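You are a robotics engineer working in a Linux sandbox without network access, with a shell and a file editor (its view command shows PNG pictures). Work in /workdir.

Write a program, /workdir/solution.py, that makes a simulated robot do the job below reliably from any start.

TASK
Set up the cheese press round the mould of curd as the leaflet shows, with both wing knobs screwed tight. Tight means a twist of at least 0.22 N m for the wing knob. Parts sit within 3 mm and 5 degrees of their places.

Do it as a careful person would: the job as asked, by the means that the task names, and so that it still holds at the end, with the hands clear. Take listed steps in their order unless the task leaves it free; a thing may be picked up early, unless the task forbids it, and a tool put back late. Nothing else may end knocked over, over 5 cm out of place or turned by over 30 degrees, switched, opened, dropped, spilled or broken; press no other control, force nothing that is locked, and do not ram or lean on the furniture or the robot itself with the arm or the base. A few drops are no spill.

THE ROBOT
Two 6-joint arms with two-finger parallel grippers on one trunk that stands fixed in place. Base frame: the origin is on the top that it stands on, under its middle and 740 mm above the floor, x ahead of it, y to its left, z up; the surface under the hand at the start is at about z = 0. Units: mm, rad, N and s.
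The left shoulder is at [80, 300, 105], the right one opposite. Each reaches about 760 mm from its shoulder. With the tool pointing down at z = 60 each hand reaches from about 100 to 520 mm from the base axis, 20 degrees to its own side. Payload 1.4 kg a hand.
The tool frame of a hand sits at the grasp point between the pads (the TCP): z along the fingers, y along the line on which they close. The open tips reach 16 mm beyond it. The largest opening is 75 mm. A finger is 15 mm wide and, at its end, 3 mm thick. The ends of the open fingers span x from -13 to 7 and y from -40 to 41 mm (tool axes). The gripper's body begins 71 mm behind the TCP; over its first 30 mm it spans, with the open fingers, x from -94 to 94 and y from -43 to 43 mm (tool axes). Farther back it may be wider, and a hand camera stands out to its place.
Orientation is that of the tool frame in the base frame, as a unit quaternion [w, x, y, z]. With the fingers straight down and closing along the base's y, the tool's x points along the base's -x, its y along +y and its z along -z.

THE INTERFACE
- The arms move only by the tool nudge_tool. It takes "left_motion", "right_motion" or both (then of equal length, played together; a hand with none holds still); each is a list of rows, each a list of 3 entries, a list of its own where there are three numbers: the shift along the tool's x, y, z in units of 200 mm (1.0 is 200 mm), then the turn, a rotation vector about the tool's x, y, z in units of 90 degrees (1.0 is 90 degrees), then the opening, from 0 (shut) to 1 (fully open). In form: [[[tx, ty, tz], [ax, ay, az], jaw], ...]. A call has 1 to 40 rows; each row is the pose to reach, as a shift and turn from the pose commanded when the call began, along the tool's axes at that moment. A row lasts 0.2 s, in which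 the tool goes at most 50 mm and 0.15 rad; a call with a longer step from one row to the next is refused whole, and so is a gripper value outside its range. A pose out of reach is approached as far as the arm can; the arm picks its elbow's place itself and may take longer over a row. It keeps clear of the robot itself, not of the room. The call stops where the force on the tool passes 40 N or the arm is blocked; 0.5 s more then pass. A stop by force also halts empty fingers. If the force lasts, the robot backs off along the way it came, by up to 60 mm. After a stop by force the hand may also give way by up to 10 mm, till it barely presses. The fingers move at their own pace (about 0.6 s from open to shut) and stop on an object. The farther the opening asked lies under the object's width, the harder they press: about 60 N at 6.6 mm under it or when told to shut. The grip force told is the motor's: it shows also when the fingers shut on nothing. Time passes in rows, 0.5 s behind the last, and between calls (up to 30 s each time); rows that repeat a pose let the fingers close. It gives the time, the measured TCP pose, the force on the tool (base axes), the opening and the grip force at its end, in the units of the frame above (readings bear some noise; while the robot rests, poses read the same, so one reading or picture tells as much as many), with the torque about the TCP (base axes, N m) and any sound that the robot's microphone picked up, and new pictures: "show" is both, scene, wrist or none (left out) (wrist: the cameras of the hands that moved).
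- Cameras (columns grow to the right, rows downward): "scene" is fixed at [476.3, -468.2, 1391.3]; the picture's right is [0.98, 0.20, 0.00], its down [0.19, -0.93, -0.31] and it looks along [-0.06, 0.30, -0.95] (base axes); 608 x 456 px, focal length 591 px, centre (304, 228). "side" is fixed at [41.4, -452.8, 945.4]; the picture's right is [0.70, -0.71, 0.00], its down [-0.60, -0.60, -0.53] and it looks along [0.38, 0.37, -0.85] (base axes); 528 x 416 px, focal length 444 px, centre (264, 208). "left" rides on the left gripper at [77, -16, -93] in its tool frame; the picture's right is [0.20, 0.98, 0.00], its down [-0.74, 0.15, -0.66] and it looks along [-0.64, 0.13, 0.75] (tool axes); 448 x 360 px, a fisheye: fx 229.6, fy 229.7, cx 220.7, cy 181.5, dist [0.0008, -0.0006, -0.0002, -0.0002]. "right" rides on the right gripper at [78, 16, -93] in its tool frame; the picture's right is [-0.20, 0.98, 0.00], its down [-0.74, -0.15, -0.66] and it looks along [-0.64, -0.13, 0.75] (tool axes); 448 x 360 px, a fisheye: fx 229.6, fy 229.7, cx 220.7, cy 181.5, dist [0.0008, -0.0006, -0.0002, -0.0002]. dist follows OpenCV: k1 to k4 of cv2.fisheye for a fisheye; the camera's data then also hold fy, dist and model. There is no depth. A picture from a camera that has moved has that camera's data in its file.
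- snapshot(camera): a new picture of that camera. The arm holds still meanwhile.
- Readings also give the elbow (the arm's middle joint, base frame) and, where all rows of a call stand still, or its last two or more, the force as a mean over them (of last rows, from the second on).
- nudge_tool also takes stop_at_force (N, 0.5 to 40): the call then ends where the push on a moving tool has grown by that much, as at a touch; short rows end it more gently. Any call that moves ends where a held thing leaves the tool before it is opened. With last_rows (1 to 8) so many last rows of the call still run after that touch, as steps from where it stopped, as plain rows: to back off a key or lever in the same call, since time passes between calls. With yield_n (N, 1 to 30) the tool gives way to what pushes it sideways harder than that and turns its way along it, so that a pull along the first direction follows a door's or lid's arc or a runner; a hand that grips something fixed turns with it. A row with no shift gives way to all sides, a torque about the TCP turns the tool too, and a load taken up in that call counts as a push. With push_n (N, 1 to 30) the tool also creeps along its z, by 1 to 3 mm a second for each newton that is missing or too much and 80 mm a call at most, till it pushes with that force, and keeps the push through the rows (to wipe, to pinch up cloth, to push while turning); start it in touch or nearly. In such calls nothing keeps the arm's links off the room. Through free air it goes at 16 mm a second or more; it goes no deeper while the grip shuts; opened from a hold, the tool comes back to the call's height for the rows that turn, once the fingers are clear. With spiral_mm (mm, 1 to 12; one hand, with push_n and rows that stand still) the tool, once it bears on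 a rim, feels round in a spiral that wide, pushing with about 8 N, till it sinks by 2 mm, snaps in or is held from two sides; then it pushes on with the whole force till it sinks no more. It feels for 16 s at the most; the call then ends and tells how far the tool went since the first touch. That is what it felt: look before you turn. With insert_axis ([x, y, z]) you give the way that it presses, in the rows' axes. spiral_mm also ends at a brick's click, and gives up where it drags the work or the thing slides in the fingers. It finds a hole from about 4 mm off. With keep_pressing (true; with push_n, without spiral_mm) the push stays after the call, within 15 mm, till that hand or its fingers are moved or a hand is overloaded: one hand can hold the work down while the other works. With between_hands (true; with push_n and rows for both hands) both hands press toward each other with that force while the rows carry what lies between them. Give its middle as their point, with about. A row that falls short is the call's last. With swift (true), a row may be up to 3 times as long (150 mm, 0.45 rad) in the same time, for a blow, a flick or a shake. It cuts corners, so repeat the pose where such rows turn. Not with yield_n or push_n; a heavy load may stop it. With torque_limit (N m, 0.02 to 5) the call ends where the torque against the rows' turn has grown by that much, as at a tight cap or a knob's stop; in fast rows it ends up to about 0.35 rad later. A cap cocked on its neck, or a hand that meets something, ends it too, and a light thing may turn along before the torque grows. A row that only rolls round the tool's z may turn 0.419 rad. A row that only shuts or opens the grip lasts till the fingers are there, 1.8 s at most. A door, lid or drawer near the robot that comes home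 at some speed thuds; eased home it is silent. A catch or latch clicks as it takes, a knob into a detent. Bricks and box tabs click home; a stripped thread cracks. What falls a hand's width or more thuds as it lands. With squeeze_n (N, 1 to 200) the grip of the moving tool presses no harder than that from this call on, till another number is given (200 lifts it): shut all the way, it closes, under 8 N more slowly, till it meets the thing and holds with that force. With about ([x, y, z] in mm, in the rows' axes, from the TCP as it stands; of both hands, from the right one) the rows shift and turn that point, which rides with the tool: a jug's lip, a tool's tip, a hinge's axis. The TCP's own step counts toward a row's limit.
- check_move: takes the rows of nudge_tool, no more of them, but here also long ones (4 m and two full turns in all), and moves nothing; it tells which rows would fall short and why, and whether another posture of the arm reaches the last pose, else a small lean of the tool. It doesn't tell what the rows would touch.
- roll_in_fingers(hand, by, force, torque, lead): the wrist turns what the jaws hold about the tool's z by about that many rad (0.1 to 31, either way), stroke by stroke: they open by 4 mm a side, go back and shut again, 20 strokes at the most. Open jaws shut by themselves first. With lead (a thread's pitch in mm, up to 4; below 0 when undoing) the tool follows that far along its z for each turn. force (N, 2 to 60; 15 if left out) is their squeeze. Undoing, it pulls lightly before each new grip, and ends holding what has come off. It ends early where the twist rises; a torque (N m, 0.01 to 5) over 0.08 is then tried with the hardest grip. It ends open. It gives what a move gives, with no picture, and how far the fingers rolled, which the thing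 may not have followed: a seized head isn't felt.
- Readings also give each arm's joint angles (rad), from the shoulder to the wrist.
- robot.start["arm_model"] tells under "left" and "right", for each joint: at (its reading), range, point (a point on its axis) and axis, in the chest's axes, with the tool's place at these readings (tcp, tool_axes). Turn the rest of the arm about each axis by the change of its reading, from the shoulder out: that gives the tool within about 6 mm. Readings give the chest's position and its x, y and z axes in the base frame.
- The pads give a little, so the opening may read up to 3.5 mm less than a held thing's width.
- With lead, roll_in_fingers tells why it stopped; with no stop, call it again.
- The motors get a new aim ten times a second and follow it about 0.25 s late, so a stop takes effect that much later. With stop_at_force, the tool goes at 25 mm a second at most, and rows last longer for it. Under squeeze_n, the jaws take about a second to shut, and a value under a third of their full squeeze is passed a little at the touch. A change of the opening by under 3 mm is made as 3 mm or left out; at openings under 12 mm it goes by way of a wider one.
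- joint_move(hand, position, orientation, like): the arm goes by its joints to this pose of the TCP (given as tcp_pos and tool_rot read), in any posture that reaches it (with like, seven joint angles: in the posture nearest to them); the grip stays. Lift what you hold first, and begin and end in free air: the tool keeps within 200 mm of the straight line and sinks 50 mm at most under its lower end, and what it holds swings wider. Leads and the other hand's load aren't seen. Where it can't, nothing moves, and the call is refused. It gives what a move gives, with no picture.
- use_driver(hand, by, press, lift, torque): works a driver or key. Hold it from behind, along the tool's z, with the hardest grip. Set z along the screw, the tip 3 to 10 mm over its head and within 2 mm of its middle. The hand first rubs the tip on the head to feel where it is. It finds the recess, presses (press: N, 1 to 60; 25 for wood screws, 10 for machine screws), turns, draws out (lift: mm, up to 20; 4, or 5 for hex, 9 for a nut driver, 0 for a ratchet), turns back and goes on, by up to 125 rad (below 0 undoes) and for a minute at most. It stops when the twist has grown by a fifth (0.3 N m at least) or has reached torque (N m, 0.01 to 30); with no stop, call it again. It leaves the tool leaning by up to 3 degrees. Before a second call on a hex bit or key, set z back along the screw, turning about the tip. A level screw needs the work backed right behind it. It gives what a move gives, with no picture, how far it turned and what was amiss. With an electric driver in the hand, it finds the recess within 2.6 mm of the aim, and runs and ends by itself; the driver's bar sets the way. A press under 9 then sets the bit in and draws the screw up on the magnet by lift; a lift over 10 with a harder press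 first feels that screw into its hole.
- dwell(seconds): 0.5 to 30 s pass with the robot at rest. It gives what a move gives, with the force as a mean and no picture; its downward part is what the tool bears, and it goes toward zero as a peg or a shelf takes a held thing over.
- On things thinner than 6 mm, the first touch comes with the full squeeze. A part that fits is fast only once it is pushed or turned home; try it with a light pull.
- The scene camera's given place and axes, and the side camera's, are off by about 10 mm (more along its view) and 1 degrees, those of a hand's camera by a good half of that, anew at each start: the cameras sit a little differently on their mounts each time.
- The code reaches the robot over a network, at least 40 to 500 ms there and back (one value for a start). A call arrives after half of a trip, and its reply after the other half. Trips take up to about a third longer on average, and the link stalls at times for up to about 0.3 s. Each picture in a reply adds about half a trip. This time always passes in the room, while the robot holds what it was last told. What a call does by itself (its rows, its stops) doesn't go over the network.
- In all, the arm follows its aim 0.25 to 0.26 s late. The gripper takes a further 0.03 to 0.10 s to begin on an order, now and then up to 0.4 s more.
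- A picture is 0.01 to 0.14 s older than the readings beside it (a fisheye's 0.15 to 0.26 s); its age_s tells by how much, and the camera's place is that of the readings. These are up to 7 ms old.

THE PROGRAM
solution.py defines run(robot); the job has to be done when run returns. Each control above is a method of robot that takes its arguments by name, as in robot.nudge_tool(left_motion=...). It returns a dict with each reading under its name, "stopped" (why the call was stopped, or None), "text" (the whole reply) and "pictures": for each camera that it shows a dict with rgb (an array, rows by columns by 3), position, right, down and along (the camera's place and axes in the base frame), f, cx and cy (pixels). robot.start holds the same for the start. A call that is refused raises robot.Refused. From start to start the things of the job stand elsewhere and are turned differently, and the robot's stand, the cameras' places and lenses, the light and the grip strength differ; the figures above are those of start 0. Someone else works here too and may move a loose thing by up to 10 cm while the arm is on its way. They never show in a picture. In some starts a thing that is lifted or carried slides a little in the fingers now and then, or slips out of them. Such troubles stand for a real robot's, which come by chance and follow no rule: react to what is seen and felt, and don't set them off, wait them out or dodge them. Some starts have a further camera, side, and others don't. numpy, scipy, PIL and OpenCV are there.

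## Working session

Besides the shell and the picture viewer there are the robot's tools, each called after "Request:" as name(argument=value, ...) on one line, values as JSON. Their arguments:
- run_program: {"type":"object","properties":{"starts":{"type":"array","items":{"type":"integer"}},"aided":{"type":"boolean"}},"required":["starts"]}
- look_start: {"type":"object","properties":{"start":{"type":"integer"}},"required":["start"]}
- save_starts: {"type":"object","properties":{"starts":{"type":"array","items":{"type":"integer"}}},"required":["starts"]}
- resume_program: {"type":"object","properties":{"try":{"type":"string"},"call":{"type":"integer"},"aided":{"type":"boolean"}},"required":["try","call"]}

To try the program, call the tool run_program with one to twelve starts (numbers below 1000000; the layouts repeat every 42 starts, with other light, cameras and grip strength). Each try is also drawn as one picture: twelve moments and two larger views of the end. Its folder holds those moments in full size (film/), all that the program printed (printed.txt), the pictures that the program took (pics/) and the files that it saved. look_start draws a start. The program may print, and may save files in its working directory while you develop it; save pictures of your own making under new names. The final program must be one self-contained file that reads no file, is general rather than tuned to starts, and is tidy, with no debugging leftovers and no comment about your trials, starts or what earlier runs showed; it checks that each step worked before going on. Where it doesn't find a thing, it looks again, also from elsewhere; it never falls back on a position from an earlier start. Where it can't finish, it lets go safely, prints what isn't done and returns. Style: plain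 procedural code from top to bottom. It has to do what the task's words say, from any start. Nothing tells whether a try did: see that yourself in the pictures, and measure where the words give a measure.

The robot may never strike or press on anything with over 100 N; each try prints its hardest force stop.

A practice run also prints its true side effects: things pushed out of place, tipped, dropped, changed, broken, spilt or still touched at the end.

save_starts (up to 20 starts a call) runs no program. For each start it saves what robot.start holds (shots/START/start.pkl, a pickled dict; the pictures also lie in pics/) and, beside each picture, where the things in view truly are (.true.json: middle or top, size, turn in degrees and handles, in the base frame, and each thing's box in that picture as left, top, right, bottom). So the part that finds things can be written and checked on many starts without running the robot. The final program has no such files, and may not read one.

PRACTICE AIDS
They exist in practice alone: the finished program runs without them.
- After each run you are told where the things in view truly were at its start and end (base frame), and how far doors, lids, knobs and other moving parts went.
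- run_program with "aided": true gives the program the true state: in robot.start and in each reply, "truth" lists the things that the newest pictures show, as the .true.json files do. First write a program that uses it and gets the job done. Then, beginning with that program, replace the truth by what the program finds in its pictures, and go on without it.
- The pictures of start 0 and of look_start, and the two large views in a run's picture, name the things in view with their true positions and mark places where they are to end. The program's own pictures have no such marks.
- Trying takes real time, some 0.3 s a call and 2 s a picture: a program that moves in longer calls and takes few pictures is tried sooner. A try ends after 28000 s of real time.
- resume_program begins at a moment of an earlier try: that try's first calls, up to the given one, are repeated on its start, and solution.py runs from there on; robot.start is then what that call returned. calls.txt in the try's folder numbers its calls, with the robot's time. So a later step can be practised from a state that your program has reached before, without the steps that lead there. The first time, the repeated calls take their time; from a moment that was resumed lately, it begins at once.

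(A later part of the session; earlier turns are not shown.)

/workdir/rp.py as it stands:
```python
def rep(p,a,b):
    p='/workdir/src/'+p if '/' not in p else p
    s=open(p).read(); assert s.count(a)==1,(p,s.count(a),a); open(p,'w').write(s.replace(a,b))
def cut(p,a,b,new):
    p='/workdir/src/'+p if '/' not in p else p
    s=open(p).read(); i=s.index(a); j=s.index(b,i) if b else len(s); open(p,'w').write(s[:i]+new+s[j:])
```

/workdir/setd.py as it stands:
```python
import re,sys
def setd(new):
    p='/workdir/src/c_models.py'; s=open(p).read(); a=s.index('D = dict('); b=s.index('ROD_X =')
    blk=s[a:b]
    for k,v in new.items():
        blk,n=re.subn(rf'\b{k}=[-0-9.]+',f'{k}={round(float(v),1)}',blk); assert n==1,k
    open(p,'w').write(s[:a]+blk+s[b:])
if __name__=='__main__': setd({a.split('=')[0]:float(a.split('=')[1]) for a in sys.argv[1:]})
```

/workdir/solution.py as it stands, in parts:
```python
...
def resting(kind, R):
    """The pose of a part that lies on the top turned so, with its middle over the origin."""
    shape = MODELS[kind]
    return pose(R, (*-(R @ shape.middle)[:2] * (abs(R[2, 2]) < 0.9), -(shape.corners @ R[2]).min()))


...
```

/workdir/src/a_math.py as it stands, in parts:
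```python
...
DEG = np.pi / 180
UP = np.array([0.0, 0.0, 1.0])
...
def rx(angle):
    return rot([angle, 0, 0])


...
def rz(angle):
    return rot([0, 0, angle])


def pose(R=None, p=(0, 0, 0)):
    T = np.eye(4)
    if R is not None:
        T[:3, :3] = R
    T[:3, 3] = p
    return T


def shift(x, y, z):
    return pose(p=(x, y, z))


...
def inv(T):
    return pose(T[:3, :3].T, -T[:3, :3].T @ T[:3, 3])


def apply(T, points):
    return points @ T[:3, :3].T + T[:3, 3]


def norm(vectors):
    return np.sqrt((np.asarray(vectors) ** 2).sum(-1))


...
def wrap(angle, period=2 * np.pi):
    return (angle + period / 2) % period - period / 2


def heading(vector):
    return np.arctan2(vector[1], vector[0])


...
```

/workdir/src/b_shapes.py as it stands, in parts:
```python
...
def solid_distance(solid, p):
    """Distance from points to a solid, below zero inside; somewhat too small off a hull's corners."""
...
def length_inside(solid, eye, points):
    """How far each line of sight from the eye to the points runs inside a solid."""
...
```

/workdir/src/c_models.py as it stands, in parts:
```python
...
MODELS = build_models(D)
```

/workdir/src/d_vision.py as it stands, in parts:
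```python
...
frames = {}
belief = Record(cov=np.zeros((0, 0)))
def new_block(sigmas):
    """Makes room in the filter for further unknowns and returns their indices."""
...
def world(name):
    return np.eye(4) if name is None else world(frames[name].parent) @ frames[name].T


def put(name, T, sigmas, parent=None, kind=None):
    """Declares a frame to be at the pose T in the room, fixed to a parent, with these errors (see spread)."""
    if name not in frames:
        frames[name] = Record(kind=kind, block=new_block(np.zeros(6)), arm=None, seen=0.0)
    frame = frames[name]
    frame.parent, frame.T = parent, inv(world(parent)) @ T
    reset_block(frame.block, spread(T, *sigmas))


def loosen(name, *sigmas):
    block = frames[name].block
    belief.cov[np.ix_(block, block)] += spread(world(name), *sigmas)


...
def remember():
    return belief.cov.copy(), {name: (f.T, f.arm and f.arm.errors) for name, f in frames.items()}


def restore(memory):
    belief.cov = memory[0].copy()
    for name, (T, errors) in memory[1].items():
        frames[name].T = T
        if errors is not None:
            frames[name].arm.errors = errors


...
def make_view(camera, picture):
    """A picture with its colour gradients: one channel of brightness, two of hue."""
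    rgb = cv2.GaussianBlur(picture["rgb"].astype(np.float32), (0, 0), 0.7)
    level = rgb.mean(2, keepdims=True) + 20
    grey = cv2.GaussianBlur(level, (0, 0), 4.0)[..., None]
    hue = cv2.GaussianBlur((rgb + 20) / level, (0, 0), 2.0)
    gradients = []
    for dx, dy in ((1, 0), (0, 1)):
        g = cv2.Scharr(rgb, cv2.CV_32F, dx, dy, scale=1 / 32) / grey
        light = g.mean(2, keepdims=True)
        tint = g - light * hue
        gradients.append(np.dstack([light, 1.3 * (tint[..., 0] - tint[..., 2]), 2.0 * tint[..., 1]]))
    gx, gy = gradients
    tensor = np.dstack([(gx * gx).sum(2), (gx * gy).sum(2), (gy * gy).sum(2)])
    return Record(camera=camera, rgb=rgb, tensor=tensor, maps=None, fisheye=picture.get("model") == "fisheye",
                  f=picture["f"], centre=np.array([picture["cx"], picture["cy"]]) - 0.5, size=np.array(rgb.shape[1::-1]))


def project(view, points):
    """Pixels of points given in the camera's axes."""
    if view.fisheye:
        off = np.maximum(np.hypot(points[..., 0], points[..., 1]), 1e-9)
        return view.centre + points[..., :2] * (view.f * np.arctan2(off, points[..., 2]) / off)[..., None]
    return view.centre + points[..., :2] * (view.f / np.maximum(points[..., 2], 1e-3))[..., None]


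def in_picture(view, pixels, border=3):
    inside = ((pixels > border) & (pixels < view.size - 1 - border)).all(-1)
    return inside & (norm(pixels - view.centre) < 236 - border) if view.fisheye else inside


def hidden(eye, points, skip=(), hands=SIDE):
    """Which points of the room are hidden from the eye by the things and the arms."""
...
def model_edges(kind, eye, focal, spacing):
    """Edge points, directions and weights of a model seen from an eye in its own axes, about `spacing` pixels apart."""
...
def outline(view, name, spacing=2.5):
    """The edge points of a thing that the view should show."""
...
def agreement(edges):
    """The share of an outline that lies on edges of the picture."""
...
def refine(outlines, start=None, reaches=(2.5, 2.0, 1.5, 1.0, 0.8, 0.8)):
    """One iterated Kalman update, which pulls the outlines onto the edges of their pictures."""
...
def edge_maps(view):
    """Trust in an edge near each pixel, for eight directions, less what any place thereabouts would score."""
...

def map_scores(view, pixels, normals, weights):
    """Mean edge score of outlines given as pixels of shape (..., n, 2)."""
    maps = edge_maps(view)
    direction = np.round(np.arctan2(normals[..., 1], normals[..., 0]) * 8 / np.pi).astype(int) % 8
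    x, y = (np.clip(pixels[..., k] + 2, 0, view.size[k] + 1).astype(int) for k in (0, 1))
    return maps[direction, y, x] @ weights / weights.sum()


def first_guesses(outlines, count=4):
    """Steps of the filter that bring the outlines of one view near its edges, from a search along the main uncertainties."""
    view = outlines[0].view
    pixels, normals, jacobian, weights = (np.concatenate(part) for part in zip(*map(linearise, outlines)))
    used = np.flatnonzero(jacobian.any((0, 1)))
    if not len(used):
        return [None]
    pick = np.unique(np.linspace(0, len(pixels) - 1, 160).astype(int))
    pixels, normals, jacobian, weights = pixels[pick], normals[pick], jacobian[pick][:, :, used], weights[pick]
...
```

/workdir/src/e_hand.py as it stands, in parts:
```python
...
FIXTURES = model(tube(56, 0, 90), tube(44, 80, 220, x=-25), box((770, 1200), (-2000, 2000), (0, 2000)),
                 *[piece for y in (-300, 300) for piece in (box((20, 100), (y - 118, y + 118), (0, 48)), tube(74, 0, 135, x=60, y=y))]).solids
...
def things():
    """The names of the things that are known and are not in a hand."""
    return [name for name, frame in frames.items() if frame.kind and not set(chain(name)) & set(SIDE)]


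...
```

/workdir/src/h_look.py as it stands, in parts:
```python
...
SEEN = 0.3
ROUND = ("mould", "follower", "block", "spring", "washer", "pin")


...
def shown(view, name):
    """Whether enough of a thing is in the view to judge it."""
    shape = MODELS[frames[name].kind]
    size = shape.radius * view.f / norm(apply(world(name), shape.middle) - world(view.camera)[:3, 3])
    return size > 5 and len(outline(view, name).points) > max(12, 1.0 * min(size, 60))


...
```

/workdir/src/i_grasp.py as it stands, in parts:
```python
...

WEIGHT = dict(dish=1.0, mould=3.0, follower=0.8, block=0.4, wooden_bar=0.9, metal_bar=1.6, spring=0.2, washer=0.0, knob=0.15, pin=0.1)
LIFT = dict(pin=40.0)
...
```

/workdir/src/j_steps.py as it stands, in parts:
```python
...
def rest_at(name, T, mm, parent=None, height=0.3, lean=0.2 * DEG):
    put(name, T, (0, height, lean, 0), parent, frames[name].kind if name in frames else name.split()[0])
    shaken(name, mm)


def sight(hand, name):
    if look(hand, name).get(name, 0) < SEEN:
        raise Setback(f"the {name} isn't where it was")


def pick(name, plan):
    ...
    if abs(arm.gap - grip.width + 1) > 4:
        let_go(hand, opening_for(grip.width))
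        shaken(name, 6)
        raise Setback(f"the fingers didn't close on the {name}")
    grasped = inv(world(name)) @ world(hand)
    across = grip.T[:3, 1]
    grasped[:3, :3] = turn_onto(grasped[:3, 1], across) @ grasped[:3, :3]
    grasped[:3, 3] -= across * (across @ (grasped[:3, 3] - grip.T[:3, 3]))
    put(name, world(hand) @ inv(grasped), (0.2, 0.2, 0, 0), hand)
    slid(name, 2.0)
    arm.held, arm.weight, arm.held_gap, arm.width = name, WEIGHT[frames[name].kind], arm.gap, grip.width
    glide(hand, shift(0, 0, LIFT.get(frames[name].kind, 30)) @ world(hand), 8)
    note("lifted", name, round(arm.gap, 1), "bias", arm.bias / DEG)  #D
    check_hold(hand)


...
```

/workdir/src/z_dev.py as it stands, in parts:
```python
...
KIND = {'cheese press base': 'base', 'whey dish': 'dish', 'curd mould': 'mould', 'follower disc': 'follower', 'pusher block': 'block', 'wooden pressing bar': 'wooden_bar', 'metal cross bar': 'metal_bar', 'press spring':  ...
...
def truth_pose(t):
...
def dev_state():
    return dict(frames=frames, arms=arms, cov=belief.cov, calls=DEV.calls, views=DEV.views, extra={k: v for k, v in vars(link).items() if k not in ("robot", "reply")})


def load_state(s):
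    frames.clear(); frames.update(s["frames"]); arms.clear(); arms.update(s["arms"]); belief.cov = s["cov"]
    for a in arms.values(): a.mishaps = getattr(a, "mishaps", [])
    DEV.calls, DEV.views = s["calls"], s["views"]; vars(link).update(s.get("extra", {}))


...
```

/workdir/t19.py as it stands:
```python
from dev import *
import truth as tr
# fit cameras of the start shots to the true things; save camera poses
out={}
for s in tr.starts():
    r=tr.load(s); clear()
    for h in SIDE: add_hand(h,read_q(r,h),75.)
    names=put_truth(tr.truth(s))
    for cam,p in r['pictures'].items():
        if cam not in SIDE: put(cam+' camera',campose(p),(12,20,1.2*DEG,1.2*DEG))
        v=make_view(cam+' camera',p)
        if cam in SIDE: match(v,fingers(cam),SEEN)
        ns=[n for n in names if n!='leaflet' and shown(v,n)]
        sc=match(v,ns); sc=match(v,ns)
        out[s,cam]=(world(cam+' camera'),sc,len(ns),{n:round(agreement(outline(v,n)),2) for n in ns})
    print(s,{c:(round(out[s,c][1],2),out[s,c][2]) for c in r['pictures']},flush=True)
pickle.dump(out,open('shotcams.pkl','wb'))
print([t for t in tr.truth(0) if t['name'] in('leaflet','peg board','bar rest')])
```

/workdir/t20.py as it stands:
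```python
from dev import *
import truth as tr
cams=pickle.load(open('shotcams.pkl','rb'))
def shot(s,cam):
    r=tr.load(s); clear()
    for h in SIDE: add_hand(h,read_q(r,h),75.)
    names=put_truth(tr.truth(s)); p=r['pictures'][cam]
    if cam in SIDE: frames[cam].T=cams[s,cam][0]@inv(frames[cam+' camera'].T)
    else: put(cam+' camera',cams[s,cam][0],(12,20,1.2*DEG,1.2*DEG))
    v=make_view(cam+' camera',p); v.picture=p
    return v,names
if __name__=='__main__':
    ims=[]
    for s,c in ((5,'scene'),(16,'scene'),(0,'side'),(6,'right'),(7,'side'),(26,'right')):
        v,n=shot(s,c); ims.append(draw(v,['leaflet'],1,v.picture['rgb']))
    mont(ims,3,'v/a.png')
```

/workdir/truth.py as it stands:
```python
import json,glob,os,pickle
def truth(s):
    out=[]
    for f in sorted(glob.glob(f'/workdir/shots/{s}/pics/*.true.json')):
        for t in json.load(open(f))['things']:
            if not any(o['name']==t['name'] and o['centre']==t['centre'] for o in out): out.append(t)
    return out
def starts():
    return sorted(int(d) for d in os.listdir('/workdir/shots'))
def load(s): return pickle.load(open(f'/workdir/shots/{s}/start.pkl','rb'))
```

View /workdir/v/a.png

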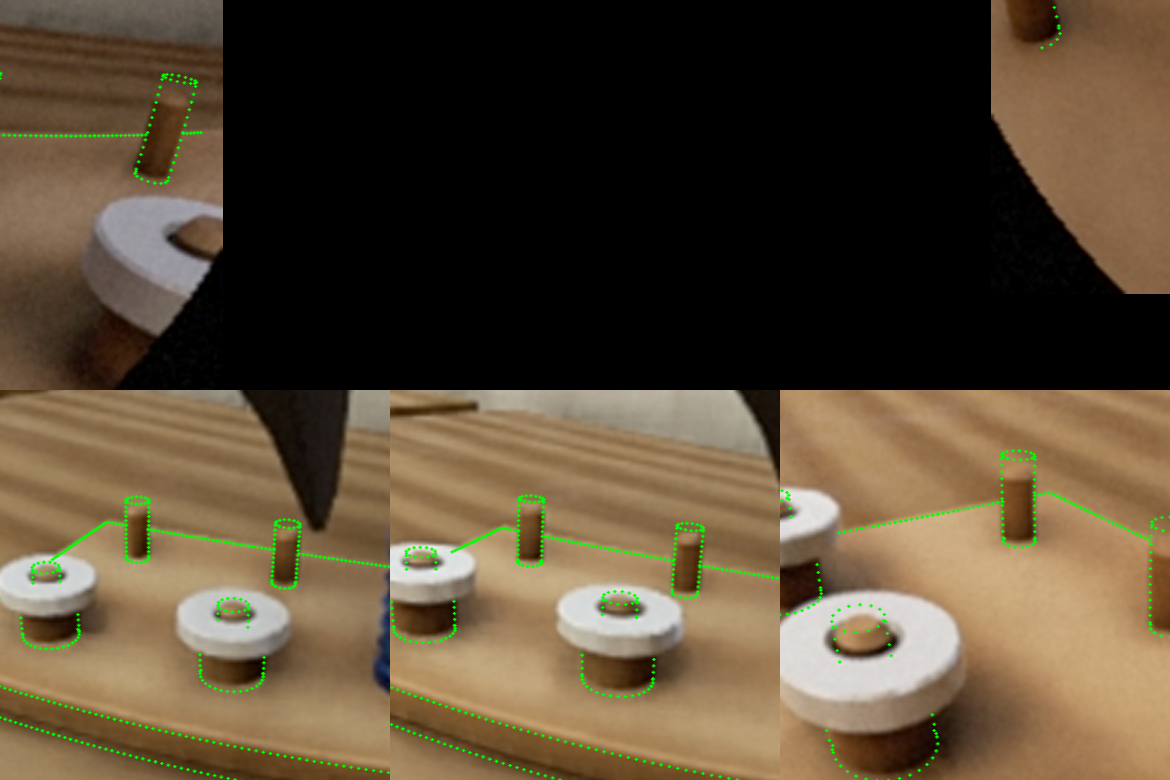

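```bash
cd /workdir && python3 setd.py shr=7.5 pgr=3.5 pg2r=3.5 pgz=26 pg2z=26 pg2y=28.2 socky=28.2 && cat > src/g_rest.py <<'EOF'


# ---------------------------------------------------------------- how the things may lie

ROUND = ("mould", "follower", "block", "spring", "washer", "pin")
TWO_ENDED = ("base", "wooden_bar", "metal_bar", "rest")
LEVELS = dict(wooden_bar=(0, 14), metal_bar=(14, 0), spring=(0, 9.7, 30), washer=(20, 9.7, 0, 30), pin=(9.7, 0, 30), knob=(0, 9.7, 30))


def kind_of(name):
    return name.split()[0]


def resting(kind, R):
    """The pose of a part that lies on the top turned so, with its middle over the origin."""
    shape = MODELS[kind]
    return pose(R, (*-(R @ shape.middle)[:2] * (abs(R[2, 2]) < 0.9), -(shape.corners @ R[2]).min()))


RESTING = {kind: [resting(kind, np.eye(3))] for kind in MODELS}
for lying in ("spring", "pin", "knob"):
    RESTING[lying].append(resting(lying, rx(np.pi / 2)))


def spins(name):
    """Whether a thing looks the same however it is turned round the upright."""
    return kind_of(name) in ROUND and abs(world(name)[2, 2]) > 0.9


# ---------------------------------------------------------------- finding things anywhere in a picture
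# Each way that a thing may lie gives a stencil of level edges and coloured spots, which is slid and turned over a plan of the top.

WOOD, WHITE = (0.28, -0.12, -0.06, 0.2, 0.14, 0.07), (0.63, -0.68, -0.27, 0.27, 0.13, 0.06)
COLOURS = dict(  # brightness, red over blue and red over green, in logarithms and against the top's; then their spreads
    top=(0, 0, 0, 0.25, 0.11, 0.055), base=WOOD, board=WOOD, rest=WOOD, block=WOOD, follower=WHITE, metal_bar=WHITE, washer=WHITE,
    dish=(0.3, -0.72, -0.28, 0.4, 0.2, 0.08), mould=(0.3, -0.53, -0.22, 0.4, 0.15, 0.06), leaflet=(0.47, -0.52, -0.21, 0.25, 0.1, 0.05),
    wooden_bar=(-0.37, -0.08, 0.08, 0.2, 0.11, 0.05), pin=(-0.36, 0.42, 0.76, 0.35, 0.4, 0.3), spring=(-0.2, -1.5, -0.6, 0.35, 0.4, 0.25),
    knob=(-1.05, -0.6, -0.2, 0.35, 0.3, 0.13))


def plan_of(view):
    """A grid over the part of the top that a view shows well, and the picture's colours against the top's."""
    if view.plan is None:
        camera, low, high, cell = world(view.camera), np.array([-30.0, -760]), np.array([760.0, 760]), 3.0
        if view.fisheye:
            middle = (camera[:3, 3] + 0.55 * camera[2, 3] * camera[:3, 2])[:2]
            low, high, cell = np.maximum(low, middle - 380), np.minimum(high, middle + 380), 2.2
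        grid = np.stack(np.meshgrid(*(np.arange(a, max(b, a + 9), cell) for a, b in zip(low, high)), [0.0], indexing="ij"), -1)[:, :, 0]
        logs = np.log(np.maximum(view.rgb, 0) + 8)
        colours = np.dstack([logs.mean(2), logs[..., 0] - logs[..., 2], logs[..., 0] - logs[..., 1]])
        pixels = project(view, apply(inv(camera), grid[::6, ::6]))
        top = colours[tuple(pixels[in_picture(view, pixels)].astype(int).T[::-1])]
        top = top[(np.abs(top[:, 1:] - (0.72, 0.3)) < (0.3, 0.13)).all(1)]
        view.plan = Record(grid=grid.astype(np.float32), cell=cell, back=inv(camera).astype(np.float32), layers={},
                           colours=colours - (np.median(top, 0) if len(top) > 50 else (4.68, 0.72, 0.3)))
    return view.plan


def colour_map(view, kind):
    """For each pixel the chance that it has the colour of a kind of thing."""
    plan = plan_of(view)
    if kind not in plan.layers:
        mine, top = (np.exp(-0.5 * (((plan.colours - COLOURS[k][:3]) / COLOURS[k][3:]) ** 2).sum(2)) for k in (kind, "top"))
        plan.layers[kind] = (mine / (mine + top + 0.03)).astype(np.float32)
    return plan.layers[kind]


def plan_layer(view, level, feature):
    """How much the plan, raised to a height, shows of a kind's colour or of edges in one of twelve headings."""
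    plan = plan_of(view)
    if level not in plan.layers:
        local = apply(plan.back, plan.grid + np.float32([0, 0, level]))
        pixels = project(view, local).astype(np.float32)
        slopes = [np.gradient(pixels, axis=axis) for axis in (0, 1)]
        plan.layers[level] = np.where(in_picture(view, pixels)[..., None] & (local[..., 2:] > 0), pixels, -9), slopes
    if (level, feature) not in plan.layers:
        pixels, (along_x, along_y) = plan.layers[level]
        if feature in COLOURS:
            layer = cv2.remap(colour_map(view, feature), pixels, None, cv2.INTER_LINEAR)
        else:
            tangent = along_x * np.float32(np.cos(feature * np.pi / 12)) + along_y * np.float32(np.sin(feature * np.pi / 12))
            layer = cv2.dilate(map_values(view, pixels, tangent[..., ::-1] * np.float32([1, -1])), np.ones((2, 2)))
        plan.layers[level, feature] = np.pad(np.clip(60 * layer, -100, 100).astype(np.int8), 120)
    return plan.layers[level, feature]


def upper_spots(kind, T):
    """Points spread over the coloured upper side of a thing that lies at the pose T."""
    solids = MODELS[kind].solids[kind == "pin":]
    corners = apply(T, np.vstack([solid.corners for solid in solids]))
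    low, high = corners.min(0), corners.max(0)
    axes = [np.linspace(a, b, 12)[1:-1] for a, b in zip(low[:2], high[:2])] + [np.arange(high[2], low[2], -1.5)]
    columns = np.stack(np.meshgrid(*axes, indexing="ij"), -1).reshape(100, -1, 3)
    inside = np.min([solid_distance(solid, apply(inv(T), columns)) for solid in solids], 0) < -1
    return columns[np.arange(100), inside.argmax(1)][inside.any(1)]


def stencil(kind, T):
    """The level edges, as points and headings, and the coloured spots that a thing at the pose T shows from above."""
    eye = apply(inv(T), 3000 * UP)
    points, directions, weights = model_edges(kind, eye, 1.0, 0)
    keep = (np.abs(directions @ T[2, :3]) < 0.3) & (weights > 0.4)
    for solid in MODELS[kind].solids:
        keep &= length_inside(solid, eye, points) < 1.5
    keep = np.flatnonzero(keep)[np.linspace(0, keep.sum() - 1, 70).astype(int)]
    spots = upper_spots(kind, T)
    return apply(T, points[keep]), heading((directions[keep] @ T[:3, :3].T).T), spots[np.linspace(0, len(spots) - 1, 25).astype(int)]


def ways_to_lie(kind):
    ways = [shift(0, 0, level) @ T for T in RESTING[kind] for level in LEVELS.get(kind, (0,))[:3 if kind == "washer" else 1 + kind.endswith("bar")]]
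    ways += [resting(kind, rx(np.pi))] if kind == "knob" else [resting(kind, rx(a * DEG)) for a in (-30, 30)] if kind == "wooden_bar" else []
    return ways


def sightings(view, kind, count):
    """The likeliest poses of a kind of thing in a view: the best place for each way it may lie, and so on for further places."""
    plan, found = plan_of(view), []
    rows, columns = plan.grid.shape[:2]
    for T in ways_to_lie(kind):
        points, headings, spots = stencil(kind, T)
        period = 0 if kind in ROUND and abs(T[2, 2]) > 0.9 else np.pi if kind in TWO_ENDED or kind == "spring" else 2 * np.pi
        reach = min(norm(points[:, :2]).max(), 120) if kind != "dish" else 20
        yaws = np.linspace(0, period, int(period * reach / (2.5 * plan.cell)) + 1, endpoint=False)
        best, best_yaw = np.full((rows, columns), -999, np.int16), np.zeros((rows, columns))
        for yaw in yaws:
            features = [*np.round((headings + yaw) * 12 / np.pi).astype(int) % 12] + [kind] * len(spots)
            score = np.zeros((rows, columns), np.int16)
            for (x, y, z), feature in zip(np.vstack([points, spots]) @ rz(yaw).T, features):
                step = 4 if z < 90 and kind != "leaflet" else 24
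                i, j = round(x / plan.cell) + 120, round(y / plan.cell) + 120
                score += plan_layer(view, step * round(z / step), feature)[i:i + rows, j:j + columns]
            best_yaw[score > best] = yaw
            best = np.maximum(best, score)
        for _ in range(4 * count):
            at = np.unravel_index(best.argmax(), best.shape)
            found.append((best[at] / 60 / len(features), shift(*plan.grid[at]) @ pose(rz(best_yaw[at])) @ T))
            best[norm(plan.grid - plan.grid[at]) < min(MODELS[kind].radius, 30)] = -999
    return sorted(found, key=lambda item: -item[0])


def colour_share(view, name):
    """How much of the upper side of a thing shows its colour, where nothing hides it; and how much of it is in sight."""
    camera = world(view.camera)
    spots = upper_spots(kind_of(name), world(name))
    pixels = project(view, apply(inv(camera), spots))
    clear = in_picture(view, pixels) & ~hidden(camera[:3, 3], spots, [name])
    shares = colour_map(view, kind_of(name))[tuple(pixels[clear].round().astype(int).T[::-1])]
    return shares.sum() / max(len(shares), 1), clear.mean()


def is_free(name):
    """Whether a thing stands clear of the robot's feet and of the other things."""
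    points = upper_spots(kind_of(name), world(name)) - UP
    solids = [(solid, inv(world(other))) for other in things() if other != name for solid in MODELS[kind_of(other)].solids]
    return np.mean(np.any([solid_distance(solid, apply(back, points)) < 0 for solid, back in solids + [(s, np.eye(4)) for s in FIXTURES]], 0)) < 0.25


def try_pose(view, name, T):
    """Takes a thing to lie at about the pose T, pulls it on to the view's edges, and rates the fit."""
    kind = kind_of(name)
    put(name, T, (40, 4 if kind in LEVELS else 0.3, 2.5 * DEG * kind.endswith("bar"), 0), None, kind)
    loosen(name, 0, 0, 0, 0 if spins(name) else 0.2)
    if colour_share(view, name)[1] < 0.3 or not is_free(name):
        return 0.0
    refine([outline(view, name)])
    share, in_sight = colour_share(view, name)
    return agreement(outline(view, name)) * min(1, share / 0.6) * min(1, 0.5 + 0.7 * in_sight)


def discover(view, names):
    """Seeks the missing ones of these things all over a view, and takes those that fit well."""
    missing, offers = [name for name in names if name not in things()], []
    for kind in {kind_of(name) for name in missing}:
        name = [name for name in missing if kind_of(name) == kind][0]
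        put(name, np.eye(4), (0, 0, 0, 0))
        before, tried = remember(), 0
        for score, T in sightings(view, kind, 2):
            if score > 0.2 and tried < 8:
                rating = try_pose(view, name, T)
                tried += rating > 0
                offers.append((rating, kind, world(name), score))
                restore(before)
        frames[name].kind = None
    view.offers = offers  #D
    for rating, kind, T, score in sorted(offers, key=lambda offer: -offer[0] * MODELS[offer[1]].radius ** 0.15):
        name = next((name for name in missing if kind_of(name) == kind and name not in things()), None)
        if name and rating > 0.4:
            before = remember() if name in frames else None
            if try_pose(view, name, T) < 0.4:
                frames[name].kind = None
                if before: restore(before)
EOF
python3 - <<'EOF'
from rp import *
rep('h_look.py','ROUND = ("mould", "follower", "block", "spring", "washer", "pin")\n','')
rep('d_vision.py','maps=None,','maps=None, plan=None,')
rep('d_vision.py','''        frames[name] = Record(kind=kind, block=new_block(np.zeros(6)), arm=None, seen=0.0)
    frame = frames[name]
    frame.parent, frame.T = parent, inv(world(parent)) @ T''','''        frames[name] = Record(block=new_block(np.zeros(6)), arm=None)
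    frame = frames[name]
    frame.kind, frame.parent, frame.T = kind, parent, inv(world(parent)) @ T''')
rep('i_grasp.py','put(name, T, (0, height, lean, 0), parent, frames[name].kind if name in frames else name.split()[0])','put(name, T, (0, height, lean, 0), parent, kind_of(name))')
rep('i_grasp.py','put(name, world(hand) @ inv(grasped), (0.2, 0.2, 0, 0), hand)','put(name, world(hand) @ inv(grasped), (0.2, 0.2, 0, 0), hand, kind_of(name))')
cut('d_vision.py','def map_scores','def first_guesses','''def map_values(view, pixels, normals):
    direction = np.round(np.arctan2(normals[..., 1], normals[..., 0]) * 8 / np.pi).astype(int) % 8
    x, y = (np.clip(pixels[..., k] + 2, 0, view.size[k] + 1).astype(int) for k in (0, 1))
    return edge_maps(view)[direction, y, x]


def map_scores(view, pixels, normals, weights):
    """Mean edge score of outlines given as pixels of shape (..., n, 2)."""
    return map_values(view, pixels, normals) @ weights / weights.sum()


''')
EOF
cat > t24.py <<'EOF'
from t20 import *
NAMES=['base','leaflet','board','rest','dish','mould','follower','block','wooden_bar','metal_bar','spring 1','spring 2','washer 1','washer 2','knob 1','knob 2','pin']
def judge(k,T,truth):
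    c=apply(T,MODELS[k].middle); ts=[t for t in truth if KIND[t['name']]==k]
    if not ts: return -1
    t=min(ts,key=lambda t:norm(np.array(t['centre'])-c)); P=truth_pose(t); d=norm(apply(P,MODELS[k].middle)-c)
    if k in ROUND: d+=30*(1-abs(P[:3,2]@T[:3,2]))
    else: d+=20*abs(wrap(heading(P[:3,0])-heading(T[:3,0]),np.pi if k in TWO_ENDED or k=='knob' else 2*np.pi))+(15*(1-P[:3,2]@T[:3,2]) if k=='knob' else 0)
    return d
if __name__=='__main__':
  R=[]
  for s in map(int,sys.argv[1].split(',')):
    for cam in sys.argv[2].split(','):
        v,names=shot(s,cam); vis={n:colour_share(v,n)[1] for n in names}; vis={n:a for n,a in vis.items() if shown(v,n)}
        for n in names: frames[n].kind=None
        t0=time.time(); discover(v,NAMES); dt=time.time()-t0; T=tr.truth(s)
        res={n:judge(kind_of(n),world(n),T) for n in things()}
        R+=[(s,cam,k,r,sc,judge(k,P,T)) for r,k,P,sc in v.offers]
        ok=[kind_of(n) for n,d in res.items() if d<12]; miss=[]
        for n,a in vis.items():
            if kind_of(n) in ok: ok.remove(kind_of(n))
            elif a>0.6: miss.append(n)
        print(s,cam,f'{dt:.0f}s',len(res),'bad',{n:round(d) for n,d in res.items() if d>=12},'missed',miss,flush=True)
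  pickle.dump(R,open(f'/tmp/det{os.getpid()}.pkl','wb'))
EOF
time OMP_NUM_THREADS=1 python3 t24.py 0,5,16 scene,side,left,right
```

```text
Traceback (most recent call last):
  File "<stdin>", line 9, in <module>
  File "/workdir/rp.py", line 3, in rep
    s=open(p).read(); assert s.count(a)==1,(p,s.count(a),a); open(p,'w').write(s.replace(a,b))
                             ^^^^^^^^^^^^^
AssertionError: ('/workdir/src/i_grasp.py', 0, 'put(name, T, (0, height, lean, 0), parent, frames[name].kind if name in frames else name.split()[0])')
Traceback (most recent call last):
  File "/workdir/t24.py", line 16, in <module>
    t0=time.time(); discover(v,NAMES); dt=time.time()-t0; T=tr.truth(s)
                    ~~~~~~~~^^^^^^^^^
  File "/workdir/src/g_rest.py", line 178, in discover
    for score, T in sightings(view, kind, 2):
                    ~~~~~~~~~^^^^^^^^^^^^^^^
  File "/workdir/src/g_rest.py", line 132, in sightings
    score += plan_layer(view, step * round(z / step), feature)[i:i + rows, j:j + columns]
             ~~~~~~~~~~^^^^^^^^^^^^^^^^^^^^^^^^^^^^^^^^^^^^^^^
  File "/workdir/src/g_rest.py", line 82, in plan_layer
    layer = cv2.dilate(map_values(view, pixels, tangent[..., ::-1] * np.float32([1, -1])), np.ones((2, 2)))
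                       ^^^^^^^^^^
NameError: name 'map_values' is not defined

real	0m0.760s
user	0m0.687s
sys	0m0.068s
```

```bash
cd /workdir && python3 - <<'EOF'
from rp import *
rep('j_steps.py','put(name, T, (0, height, lean, 0), parent, frames[name].kind if name in frames else name.split()[0])','put(name, T, (0, height, lean, 0), parent, kind_of(name))')
rep('j_steps.py','put(name, world(hand) @ inv(grasped), (0.2, 0.2, 0, 0), hand)','put(name, world(hand) @ inv(grasped), (0.2, 0.2, 0, 0), hand, kind_of(name))')
cut('d_vision.py','def map_scores','def first_guesses','''def map_values(view, pixels, normals):
    direction = np.round(np.arctan2(normals[..., 1], normals[..., 0]) * 8 / np.pi).astype(int) % 8
    x, y = (np.clip(pixels[..., k] + 2, 0, view.size[k] + 1).astype(int) for k in (0, 1))
    return edge_maps(view)[direction, y, x]


def map_scores(view, pixels, normals, weights):
    """Mean edge score of outlines given as pixels of shape (..., n, 2)."""
    return map_values(view, pixels, normals) @ weights / weights.sum()


''')
EOF
grep -n "put(" src/[a-k]_*.py | cut -c1-150; time OMP_NUM_THREADS=1 python3 t24.py 0,5,16 scene,side,left,right
```

```text
src/d_vision.py:33:def put(name, T, sigmas, parent=None, kind=None):
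src/e_hand.py:17:    put(hand + " camera", world(hand) @ CAMERA_MOUNT[hand], (5, 5, 0.5 * DEG, 0.5 * DEG), hand)
src/g_rest.py:162:    put(name, T, (40, 4 if kind in LEVELS else 0.3, 2.5 * DEG * kind.endswith("bar"), 0), None, kind)
src/g_rest.py:176:        put(name, np.eye(4), (0, 0, 0, 0))
src/h_look.py:12:        put(camera + " camera", pose(left @ right, picture["position"]), (12, 20, 1.2 * DEG, 1.2 * DEG))
src/j_steps.py:6:    put(name, T, (0, height, lean, 0), parent, kind_of(name))
src/j_steps.py:52:    put(name, world(hand) @ inv(grasped), (0.2, 0.2, 0, 0), hand, kind_of(name))
0 scene 5s 11 bad {'wooden_bar': 17, 'spring 1': 39, 'spring 2': 40, 'metal_bar': 14, 'washer 1': 411} missed ['base', 'wooden_bar', 'pin', 'spring 1', 'spring 2', 'metal_bar', 'washer 1', 'washer 2', 'leaflet']
0 side 5s 14 bad {'pin': 80, 'metal_bar': 19, 'washer 1': 18, 'leaflet': 34} missed ['pin', 'metal_bar', 'leaflet']
0 left 5s 0 bad {} missed ['base', 'pin', 'spring 1', 'spring 2', 'washer 1', 'washer 2', 'board']
0 right 5s 2 bad {} missed ['knob 2']
5 scene 6s 7 bad {'base': 14, 'leaflet': 17} missed ['base', 'spring 1', 'spring 2', 'metal_bar', 'washer 1', 'leaflet']
5 side 5s 2 bad {'metal_bar': 43, 'leaflet': 30} missed ['dish', 'mould', 'follower', 'block', 'pin', 'spring 1', 'spring 2', 'metal_bar', 'knob 2', 'board', 'leaflet']
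5 left 5s 2 bad {'spring 1': 48, 'washer 1': 20} missed ['pin', 'spring 1', 'washer 1', 'washer 2', 'board']
5 right 5s 0 bad {} missed ['block']
16 scene 6s 15 bad {'dish': 18} missed ['metal_bar', 'leaflet']
16 side 5s 4 bad {'wooden_bar': 39, 'metal_bar': 57} missed ['base', 'dish', 'block', 'wooden_bar', 'pin', 'spring 1', 'spring 2', 'metal_bar', 'knob 1', 'board']
16 left 5s 1 bad {'dish': 15} missed ['base', 'dish', 'washer 1', 'washer 2']
16 right 5s 1 bad {} missed ['knob 2']
real	1m6.091s
user	1m5.828s
sys	0m0.248s
```

```bash
cd /workdir && cat > t25.py <<'EOF'
from t24 import *
s,cam=int(sys.argv[1]),sys.argv[2]
v,names=shot(s,cam); T=tr.truth(s); W={n:world(n) for n in names}
for n in names: frames[n].kind=None
for n in names:
    if n.endswith('2'): continue
    k=kind_of(n); mem=remember()
    r0=try_pose(v,n,W[n]); a=agreement(outline(v,n)); cs=colour_share(v,n); j0=judge(k,world(n),T); restore(mem); frames[n].kind=None
    S=sightings(v,k,2)[:4]; o=[]
    for sc,P in S:
        r=try_pose(v,n,P); o.append(f'{sc:.2f}/{judge(k,P,T):.0f}>{r:.2f}/{judge(k,world(n),T):.0f}'); restore(mem); frames[n].kind=None
    print(n,f'true {r0:.2f} a{a:.2f} c{cs[0]:.2f} v{cs[1]:.2f} d{j0:.0f} |',*o)
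EOF
OMP_NUM_THREADS=1 python3 t25.py 0 scene;  OMP_NUM_THREADS=1 python3 t25.py 0 left
```

```text
base true 0.52 a0.68 c0.47 v1.00 d16 | 0.55/9>0.52/17 0.33/471>0.18/475 0.32/402>0.16/401 0.32/468>0.14/477
dish true 0.61 a0.61 c0.86 v1.00 d6 | 0.65/1>0.61/5 0.47/298>0.00/298 0.46/574>0.26/574 0.46/555>0.00/555
mould true 0.00 a0.73 c0.72 v0.11 d0 | 0.60/466>0.42/435 0.56/303>0.30/291 0.52/605>0.00/605 0.51/294>0.28/276
follower true 0.58 a0.65 c0.97 v0.56 d4 | 0.51/6>0.59/1 0.45/766>0.00/766 0.44/666>0.00/666 0.43/498>0.34/455
block true 0.79 a0.79 c0.67 v1.00 d7 | 0.63/6>0.79/6 0.39/296>0.36/295 0.39/342>0.12/345 0.38/409>0.11/406
wooden_bar true 0.78 a0.78 c0.65 v1.00 d13 | 0.54/3>0.78/14 0.53/17>0.77/20 0.51/11>0.49/9 0.47/10>0.51/16
pin true 0.59 a0.63 c0.56 v1.00 d5 | 0.57/1>0.56/6 0.53/160>0.35/157 0.53/735>0.36/734 0.53/186>0.41/185
spring 1 true 0.80 a0.80 c0.87 v1.00 d2 | 0.71/41>0.54/40 0.67/2>0.78/3 0.66/1>0.78/7 0.65/40>0.51/39
metal_bar true 0.93 a0.93 c0.93 v1.00 d7 | 0.67/4>0.93/7 0.67/16>0.93/15 0.53/393>0.40/395 0.52/28>0.71/31
washer 1 true 0.68 a0.68 c0.62 v0.97 d3 | 0.65/401>0.46/406 0.65/406>0.48/410 0.65/212>0.42/211 0.65/214>0.38/214
knob 1 true 0.64 a0.64 c0.89 v1.00 d4 | 0.67/6>0.64/3 0.65/3>0.62/6 0.62/19>0.33/21 0.60/488>0.33/489
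board true 0.40 a0.65 c0.40 v0.63 d6 | 0.38/4>0.39/12 0.37/323>0.19/320 0.36/748>0.25/751 0.36/258>0.24/232
leaflet true 0.57 a0.57 c0.73 v0.94 d45 | 0.45/11>0.46/27 0.44/136>0.24/153 0.42/103>0.29/113 0.41/164>0.34/175
base true 0.25 a0.39 c0.39 v0.73 d9 | 0.42/9>0.26/9 0.32/94>0.09/97 0.29/130>0.06/135 0.27/51>0.09/53
dish true 0.00 a0.00 c0.00 v0.00 d0 | 0.35/561>0.02/581 0.29/431>0.00/437 0.28/550>0.06/554 0.25/548>0.01/538
mould true 0.00 a0.00 c0.00 v0.00 d0 | 0.43/406>0.03/397 0.38/701>0.17/697 0.36/414>0.04/412 0.36/640>0.40/639
follower true 0.00 a0.00 c0.00 v0.00 d0 | 0.26/280>0.05/282 0.25/566>0.07/567 0.25/305>0.05/329 0.24/347>0.01/335
block true 0.00 a0.00 c0.00 v0.00 d0 | 0.38/196>0.11/206 0.33/445>0.13/448 0.33/216>0.04/214 0.32/116>0.25/98
wooden_bar true 0.00 a0.00 c0.00 v0.00 d0 | 0.38/629>0.01/643 0.37/686>0.01/685 0.37/656>0.02/644 0.36/467>0.00/468
pin true 0.03 a0.24 c0.08 v1.00 d6 | 0.71/3>0.03/16 0.61/152>0.15/143 0.57/88>0.08/80 0.53/405>0.03/373
spring 1 true 0.00 a0.34 c0.01 v1.00 d71 | 0.68/53>0.56/73 0.68/2>0.95/11 0.63/57>0.02/70 0.59/224>0.00/224
metal_bar true 0.00 a0.00 c0.00 v0.00 d0 | 0.31/526>0.07/530 0.30/404>0.00/390 0.30/389>0.22/391 0.30/370>0.19/384
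washer 1 true 0.16 a0.23 c0.41 v1.00 d12 | 0.75/2>0.17/2 0.74/25>0.18/25 0.73/13>0.17/13 0.73/28>0.22/26
knob 1 true 0.00 a0.00 c0.00 v0.00 d0 | 0.59/425>0.00/425 0.58/411>0.00/411 0.56/401>0.00/401 0.52/378>0.02/402
board true 0.21 a0.26 c0.50 v1.00 d13 | 0.52/3>0.18/12 0.37/324>0.11/321 0.37/392>0.13/382 0.34/322>0.13/325
leaflet true 0.00 a0.45 c0.00 v0.01 d0 | 0.25/459>0.29/463 0.24/448>0.24/450 0.24/453>0.18/448 0.24/831>0.07/836
```

```bash
cd /workdir && python3 - <<'EOF'
from rp import *
rep('./t19.py',"    print(s,{c:","    out[s]=pickle.dumps((dev_state(),names))\n    0 and print(s,{c:")
cut('./t20.py',"    r=tr.load(s); clear()","    v=make_view","    r=tr.load(s); st,names=pickle.loads(cams[s]); load_state(st); belief.cov=belief.cov*1e-4; p=r['pictures'][cam]\n")
EOF
OMP_NUM_THREADS=1 python3 t19.py >/dev/null; (OMP_NUM_THREADS=1 python3 t24.py 0,5,16 scene,side,left,right > /tmp/o1 &  OMP_NUM_THREADS=1 python3 t24.py 28,33,40 scene,side,left,right > /tmp/o2; wait); cat /tmp/o1 /tmp/o2 | tr -d "'"
```

```text
0 scene 5s 15 bad {pin: 723, leaflet: 15} missed [pin, leaflet]
0 side 5s 15 bad {metal_bar: 18, washer 1: 15, leaflet: 38} missed [metal_bar, leaflet]
0 left 5s 7 bad {spring 2: 60} missed [spring 2]
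0 right 6s 4 bad {washer 1: 881, washer 2: 868} missed [knob 2]
5 scene 5s 15 bad {pin: 371, metal_bar: 13, washer 2: 277} missed [metal_bar]
5 side 5s 14 bad {pin: 658, spring 2: 47, metal_bar: 21, washer 2: 269, leaflet: 16} missed [pin, spring 2, metal_bar, leaflet]
5 left 5s 4 bad {} missed [board]
5 right 5s 2 bad {leaflet: 37} missed []
16 scene 5s 16 bad {dish: 15} missed [leaflet]
16 side 5s 16 bad {dish: 22, pin: 148, washer 1: 18, knob 2: 628, leaflet: 16} missed [dish, pin, leaflet]
16 left 5s 4 bad {pin: 166} missed [base]
16 right 6s 3 bad {} missed []
28 scene 5s 16 bad {} missed []
28 side 5s 14 bad {spring 2: 14, metal_bar: 88, washer 1: 12, washer 2: 12} missed [spring 2, washer 1, washer 2]
28 left 6s 9 bad {mould: 385, metal_bar: 408} missed []
28 right 5s 4 bad {metal_bar: 544} missed []
33 scene 5s 15 bad {} missed []
33 side 5s 13 bad {metal_bar: 21, knob 2: 51} missed [block, metal_bar]
33 left 5s 5 bad {pin: 562} missed []
33 right 6s 8 bad {spring 1: 12, washer 2: 705} missed [spring 1, washer 2]
40 scene 5s 15 bad {} missed [rest]
40 side 5s 13 bad {pin: 507, spring 1: 53, knob 2: 21} missed [spring 2, knob 2]
40 left 6s 5 bad {} missed []
40 right 6s 9 bad {metal_bar: 426, washer 1: 868, knob 2: 306} missed []
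```

```bash
cd /workdir && python3 - <<'EOF'
from rp import *
rep('g_rest.py','    solids = MODELS[kind].solids[kind == "pin":]\n','    solids = coloured_solids(kind)\n')
rep('g_rest.py','def upper_spots(','''def coloured_solids(kind):
    return MODELS[kind].solids[dict(base=slice(0, 1), pin=slice(1, 2)).get(kind, slice(None))]


def upper_spots(''')
cut('g_rest.py','def colour_share(','def is_free','''def colour_fit(view, name):
    """How well a thing's colour fills its outline and ends there, with wood round it; and how much of it is in sight."""
    kind, T, camera = kind_of(name), world(name), world(view.camera)
    eye, solids, height = camera[:3, 3], coloured_solids(kind), np.median(upper_spots(kind, T)[:, 2])
    rays = apply(T, np.vstack([solid.corners for solid in solids])) - eye
    if rays[:, 2].max() > -20:
        return 0.0, 0.0
    shadow = eye + rays * (height - eye[2]) / rays[:, 2:]
    low, high = shadow.min(0) - 0.2 * np.ptp(shadow, axis=0), shadow.max(0) + 0.2 * np.ptp(shadow, axis=0)
    points = np.stack(np.meshgrid(np.linspace(low[0], high[0], 40), np.linspace(low[1], high[1], 40), [height]), -1).reshape(-1, 3)
    floor = apply(inv(T), eye + (points - eye) * eye[2] / (eye[2] - height))
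    inside = np.any([length_inside(solid, apply(inv(T), eye), floor) > 0 for solid in solids], 0)
    away = cv2.distanceTransform(np.uint8(~inside).reshape(40, 40), cv2.DIST_L2, 3).ravel()
    pixels = project(view, apply(inv(camera), points))
    clear = in_picture(view, pixels) & ~hidden(eye, points, [name])
    within, around = (tuple(pixels[clear & part].round().astype(int).T[::-1]) for part in (inside, (away > 1.9) & (away < 5.5)))
    if min(len(within[0]), len(around[0])) < 10:
        return 0.0, 0.0
    own, wood = colour_map(view, kind), np.abs(plan_of(view).colours[around][:, 1:] - (-0.08, -0.03)) < (0.35, 0.16)
    contrast = own[within].mean() / 0.45 if COLOURS[kind] == WOOD else (own[within].mean() - own[around].mean()) / 0.7
    return min(contrast, 1.1) * min(wood.all(1).mean() / (0.3 if kind == "leaflet" else 0.55), 1), clear[inside].mean()


''')
cut('g_rest.py','    put(name, T, (40, 4','def discover','''    put(name, T, (40, 7 if kind in LEVELS else 0.3, 2.5 * DEG * kind.endswith("bar"), 0), None, kind)
    loosen(name, 0, 0, 0, 0 if spins(name) else 0.2)
    if not is_free(name) or min(colour_fit(view, name)) < 0.25:
        return 0.0
    refine([outline(view, name)])
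    colour, in_sight = colour_fit(view, name)
    return agreement(outline(view, name)) * colour * min(1, 0.5 + 0.7 * in_sight)


''')
rep('g_rest.py','for _ in range(4 * count):','for _ in range(6 * count):')
rep('./t24.py','colour_share','colour_fit')
rep('./t25.py','colour_share','colour_fit')
rep('./t24.py',"d=norm(apply(P,MODELS[k].middle)-c)","d=apply(P,MODELS[k].middle)-c; e=world(CAM[0])[:3,3]; d=norm(d-(c-e)*d[2]/(c-e)[2]) if CAM[0] else norm(d); d*=0.3 if k=='leaflet' else 1")
rep('./t24.py',"def judge","CAM=[None]\ndef judge")
rep('./t24.py',"v,names=shot(s,cam); vis","v,names=shot(s,cam); CAM[0]=v.camera; vis")
EOF
(OMP_NUM_THREADS=1 python3 t24.py 0,5,16,1,7,12 scene,side,left,right > /tmp/o1 &  OMP_NUM_THREADS=1 python3 t24.py 28,33,40,15,17,22 scene,side,left,right > /tmp/o2; wait); cat /tmp/o1 /tmp/o2 | tr -d "'" | grep -v "{} missed \[\]"
cat > t26.py <<'EOF'
import glob,pickle,numpy as np,os
fs=sorted(glob.glob('/tmp/det*.pkl'),key=os.path.getmtime)[-2:]
R=sum([pickle.load(open(f,'rb')) for f in fs],[])
np.set_printoptions(precision=2,suppress=True,linewidth=170)
for k in sorted({r[2] for r in R}):
    good={}
    for s,c,kk,r,sc,d in R:
        if kk==k and 0<=d<12: good[s,c]=max(good.get((s,c),0),r)
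    bad=sorted([(round(r,2),s,c[:2],round(d)) for s,c,kk,r,sc,d in R if kk==k and d>=40],reverse=True)[:3]
    g=np.array([x for x in good.values() if x>0]); print(k,np.percentile(g,[5,20,50]),str(bad).replace("np.float64","").replace("'",""))
EOF
python3 t26.py
```

```text
0 scene 6s 16 bad {mould: 119} missed [pin]
0 side 6s 13 bad {spring 2: 440} missed [pin, spring 2, leaflet]
0 left 6s 6 bad {base: 15, spring 2: 38} missed [base, pin, spring 2]
0 right 6s 2 bad {} missed [knob 2]
5 side 6s 11 bad {spring 1: 33, spring 2: 32} missed [pin, spring 1, spring 2, leaflet]
5 left 7s 4 bad {} missed [pin]
16 scene 6s 15 bad {dish: 15} missed [pin, leaflet]
16 side 6s 13 bad {dish: 22} missed [dish, pin, leaflet]
16 left 5s 3 bad {} missed [base]
1 scene 6s 16 bad {} missed [wooden_bar]
1 side 6s 15 bad {pin: 109, spring 1: 31} missed [pin, spring 2, leaflet]
1 left 6s 7 bad {base: 19, mould: 561, spring 2: 41} missed [base]
7 scene 6s 14 bad {} missed [leaflet]
7 side 6s 9 bad {} missed [knob 1, knob 2, leaflet]
7 left 6s 6 bad {base: 14, metal_bar: 18} missed [base, pin]
12 scene 6s 13 bad {} missed [wooden_bar, pin, rest]
12 side 6s 13 bad {metal_bar: 444, knob 2: 20} missed [pin]
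12 left 6s 6 bad {} missed [pin]
12 right 6s 2 bad {} missed [knob 2]
28 side 6s 11 bad {} missed [pin]
28 left 7s 7 bad {mould: 385} missed [pin]
28 right 6s 3 bad {metal_bar: 544} missed []
33 side 7s 11 bad {} missed [block, pin]
33 left 6s 5 bad {spring 2: 44} missed []
33 right 7s 8 bad {spring 2: 46} missed [washer 2]
40 scene 6s 14 bad {} missed [rest]
40 side 6s 12 bad {spring 2: 37, knob 2: 20, rest: 380} missed [spring 2, knob 2]
40 right 7s 6 bad {metal_bar: 440} missed []
15 scene 6s 14 bad {} missed [pin]
15 side 6s 12 bad {dish: 77, pin: 50} missed []
15 left 7s 4 bad {} missed [pin]
17 scene 6s 10 bad {} missed [pin]
17 side 6s 14 bad {} missed [pin]
17 left 6s 6 bad {base: 14} missed [base, pin, washer 2]
22 side 6s 11 bad {board: 559} missed [knob 2, leaflet]
22 left 6s 4 bad {} missed [pin]
22 right 6s 6 bad {metal_bar: 707} missed []
base [0.47 0.58 0.69] [(np.float32(0.37), 40, si, 42), (0.36, 1, si, 258), (0.36, 1, si, 188)]
block [0.58 0.67 0.8 ] [((0.55), 22, si, 375), (0.55, 1, si, 703), ((0.53), 22, si, 399)]
board [0.33 0.42 0.53] [(0.55, 40, sc, 113), ((0.52), 22, si, 559), (np.float32(0.5), 22, sc, 524)]
dish [0.53 0.65 0.71] [((0.6), 15, si, 77), (np.float32(0.4), 28, sc, 458), (np.float32(0.39), 15, sc, 579)]
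follower [0.62 0.68 0.76] [((0.4), 28, sc, 478), (np.float32(0.39), 1, si, 628), ((0.35), 5, si, 270)]
knob [0.52 0.6  0.68] [((0.41), 33, si, 51), (np.float32(0.32), 15, si, 143), ((0.3), 33, si, 42)]
leaflet [0.23 0.25 0.29] [(np.float32(0.4), 5, sc, 73), (np.float32(0.39), 1, sc, 67), (np.float32(0.36), 1, sc, 80)]
metal_bar [0.72 0.86 0.97] [(np.float32(0.57), 40, si, 41), (np.float32(0.57), 16, sc, 50), (np.float32(0.55), 22, sc, 44)]
mould [0.62 0.78 0.85] [((0.58), 28, sc, 416), ((0.48), 0, sc, 120), ((0.46), 28, le, 385)]
pin [0.11 0.2  0.32] [(np.float32(0.56), 15, si, 49), (np.float32(0.49), 7, sc, 60), (np.float32(0.48), 7, sc, 65)]
rest [0.4  0.51 0.63] [(0.45, 40, si, 243), (np.float32(0.44), 33, sc, 355), (0.42, 33, sc, 324)]
spring [0.66 0.72 0.81] [(np.float32(0.65), 33, le, 49), (np.float32(0.65), 1, le, 45), (np.float32(0.61), 40, le, 52)]
washer [0.64 0.73 0.82] [(np.float32(0.79), 5, si, 49), (0.77, 22, si, 46), (np.float32(0.35), 17, si, 177)]
wooden_bar [0.23 0.28 0.53] [(np.float32(0.31), 22, si, 457), (np.float32(0.31), 7, si, 67), (np.float32(0.31), 7, si, 65)]
```

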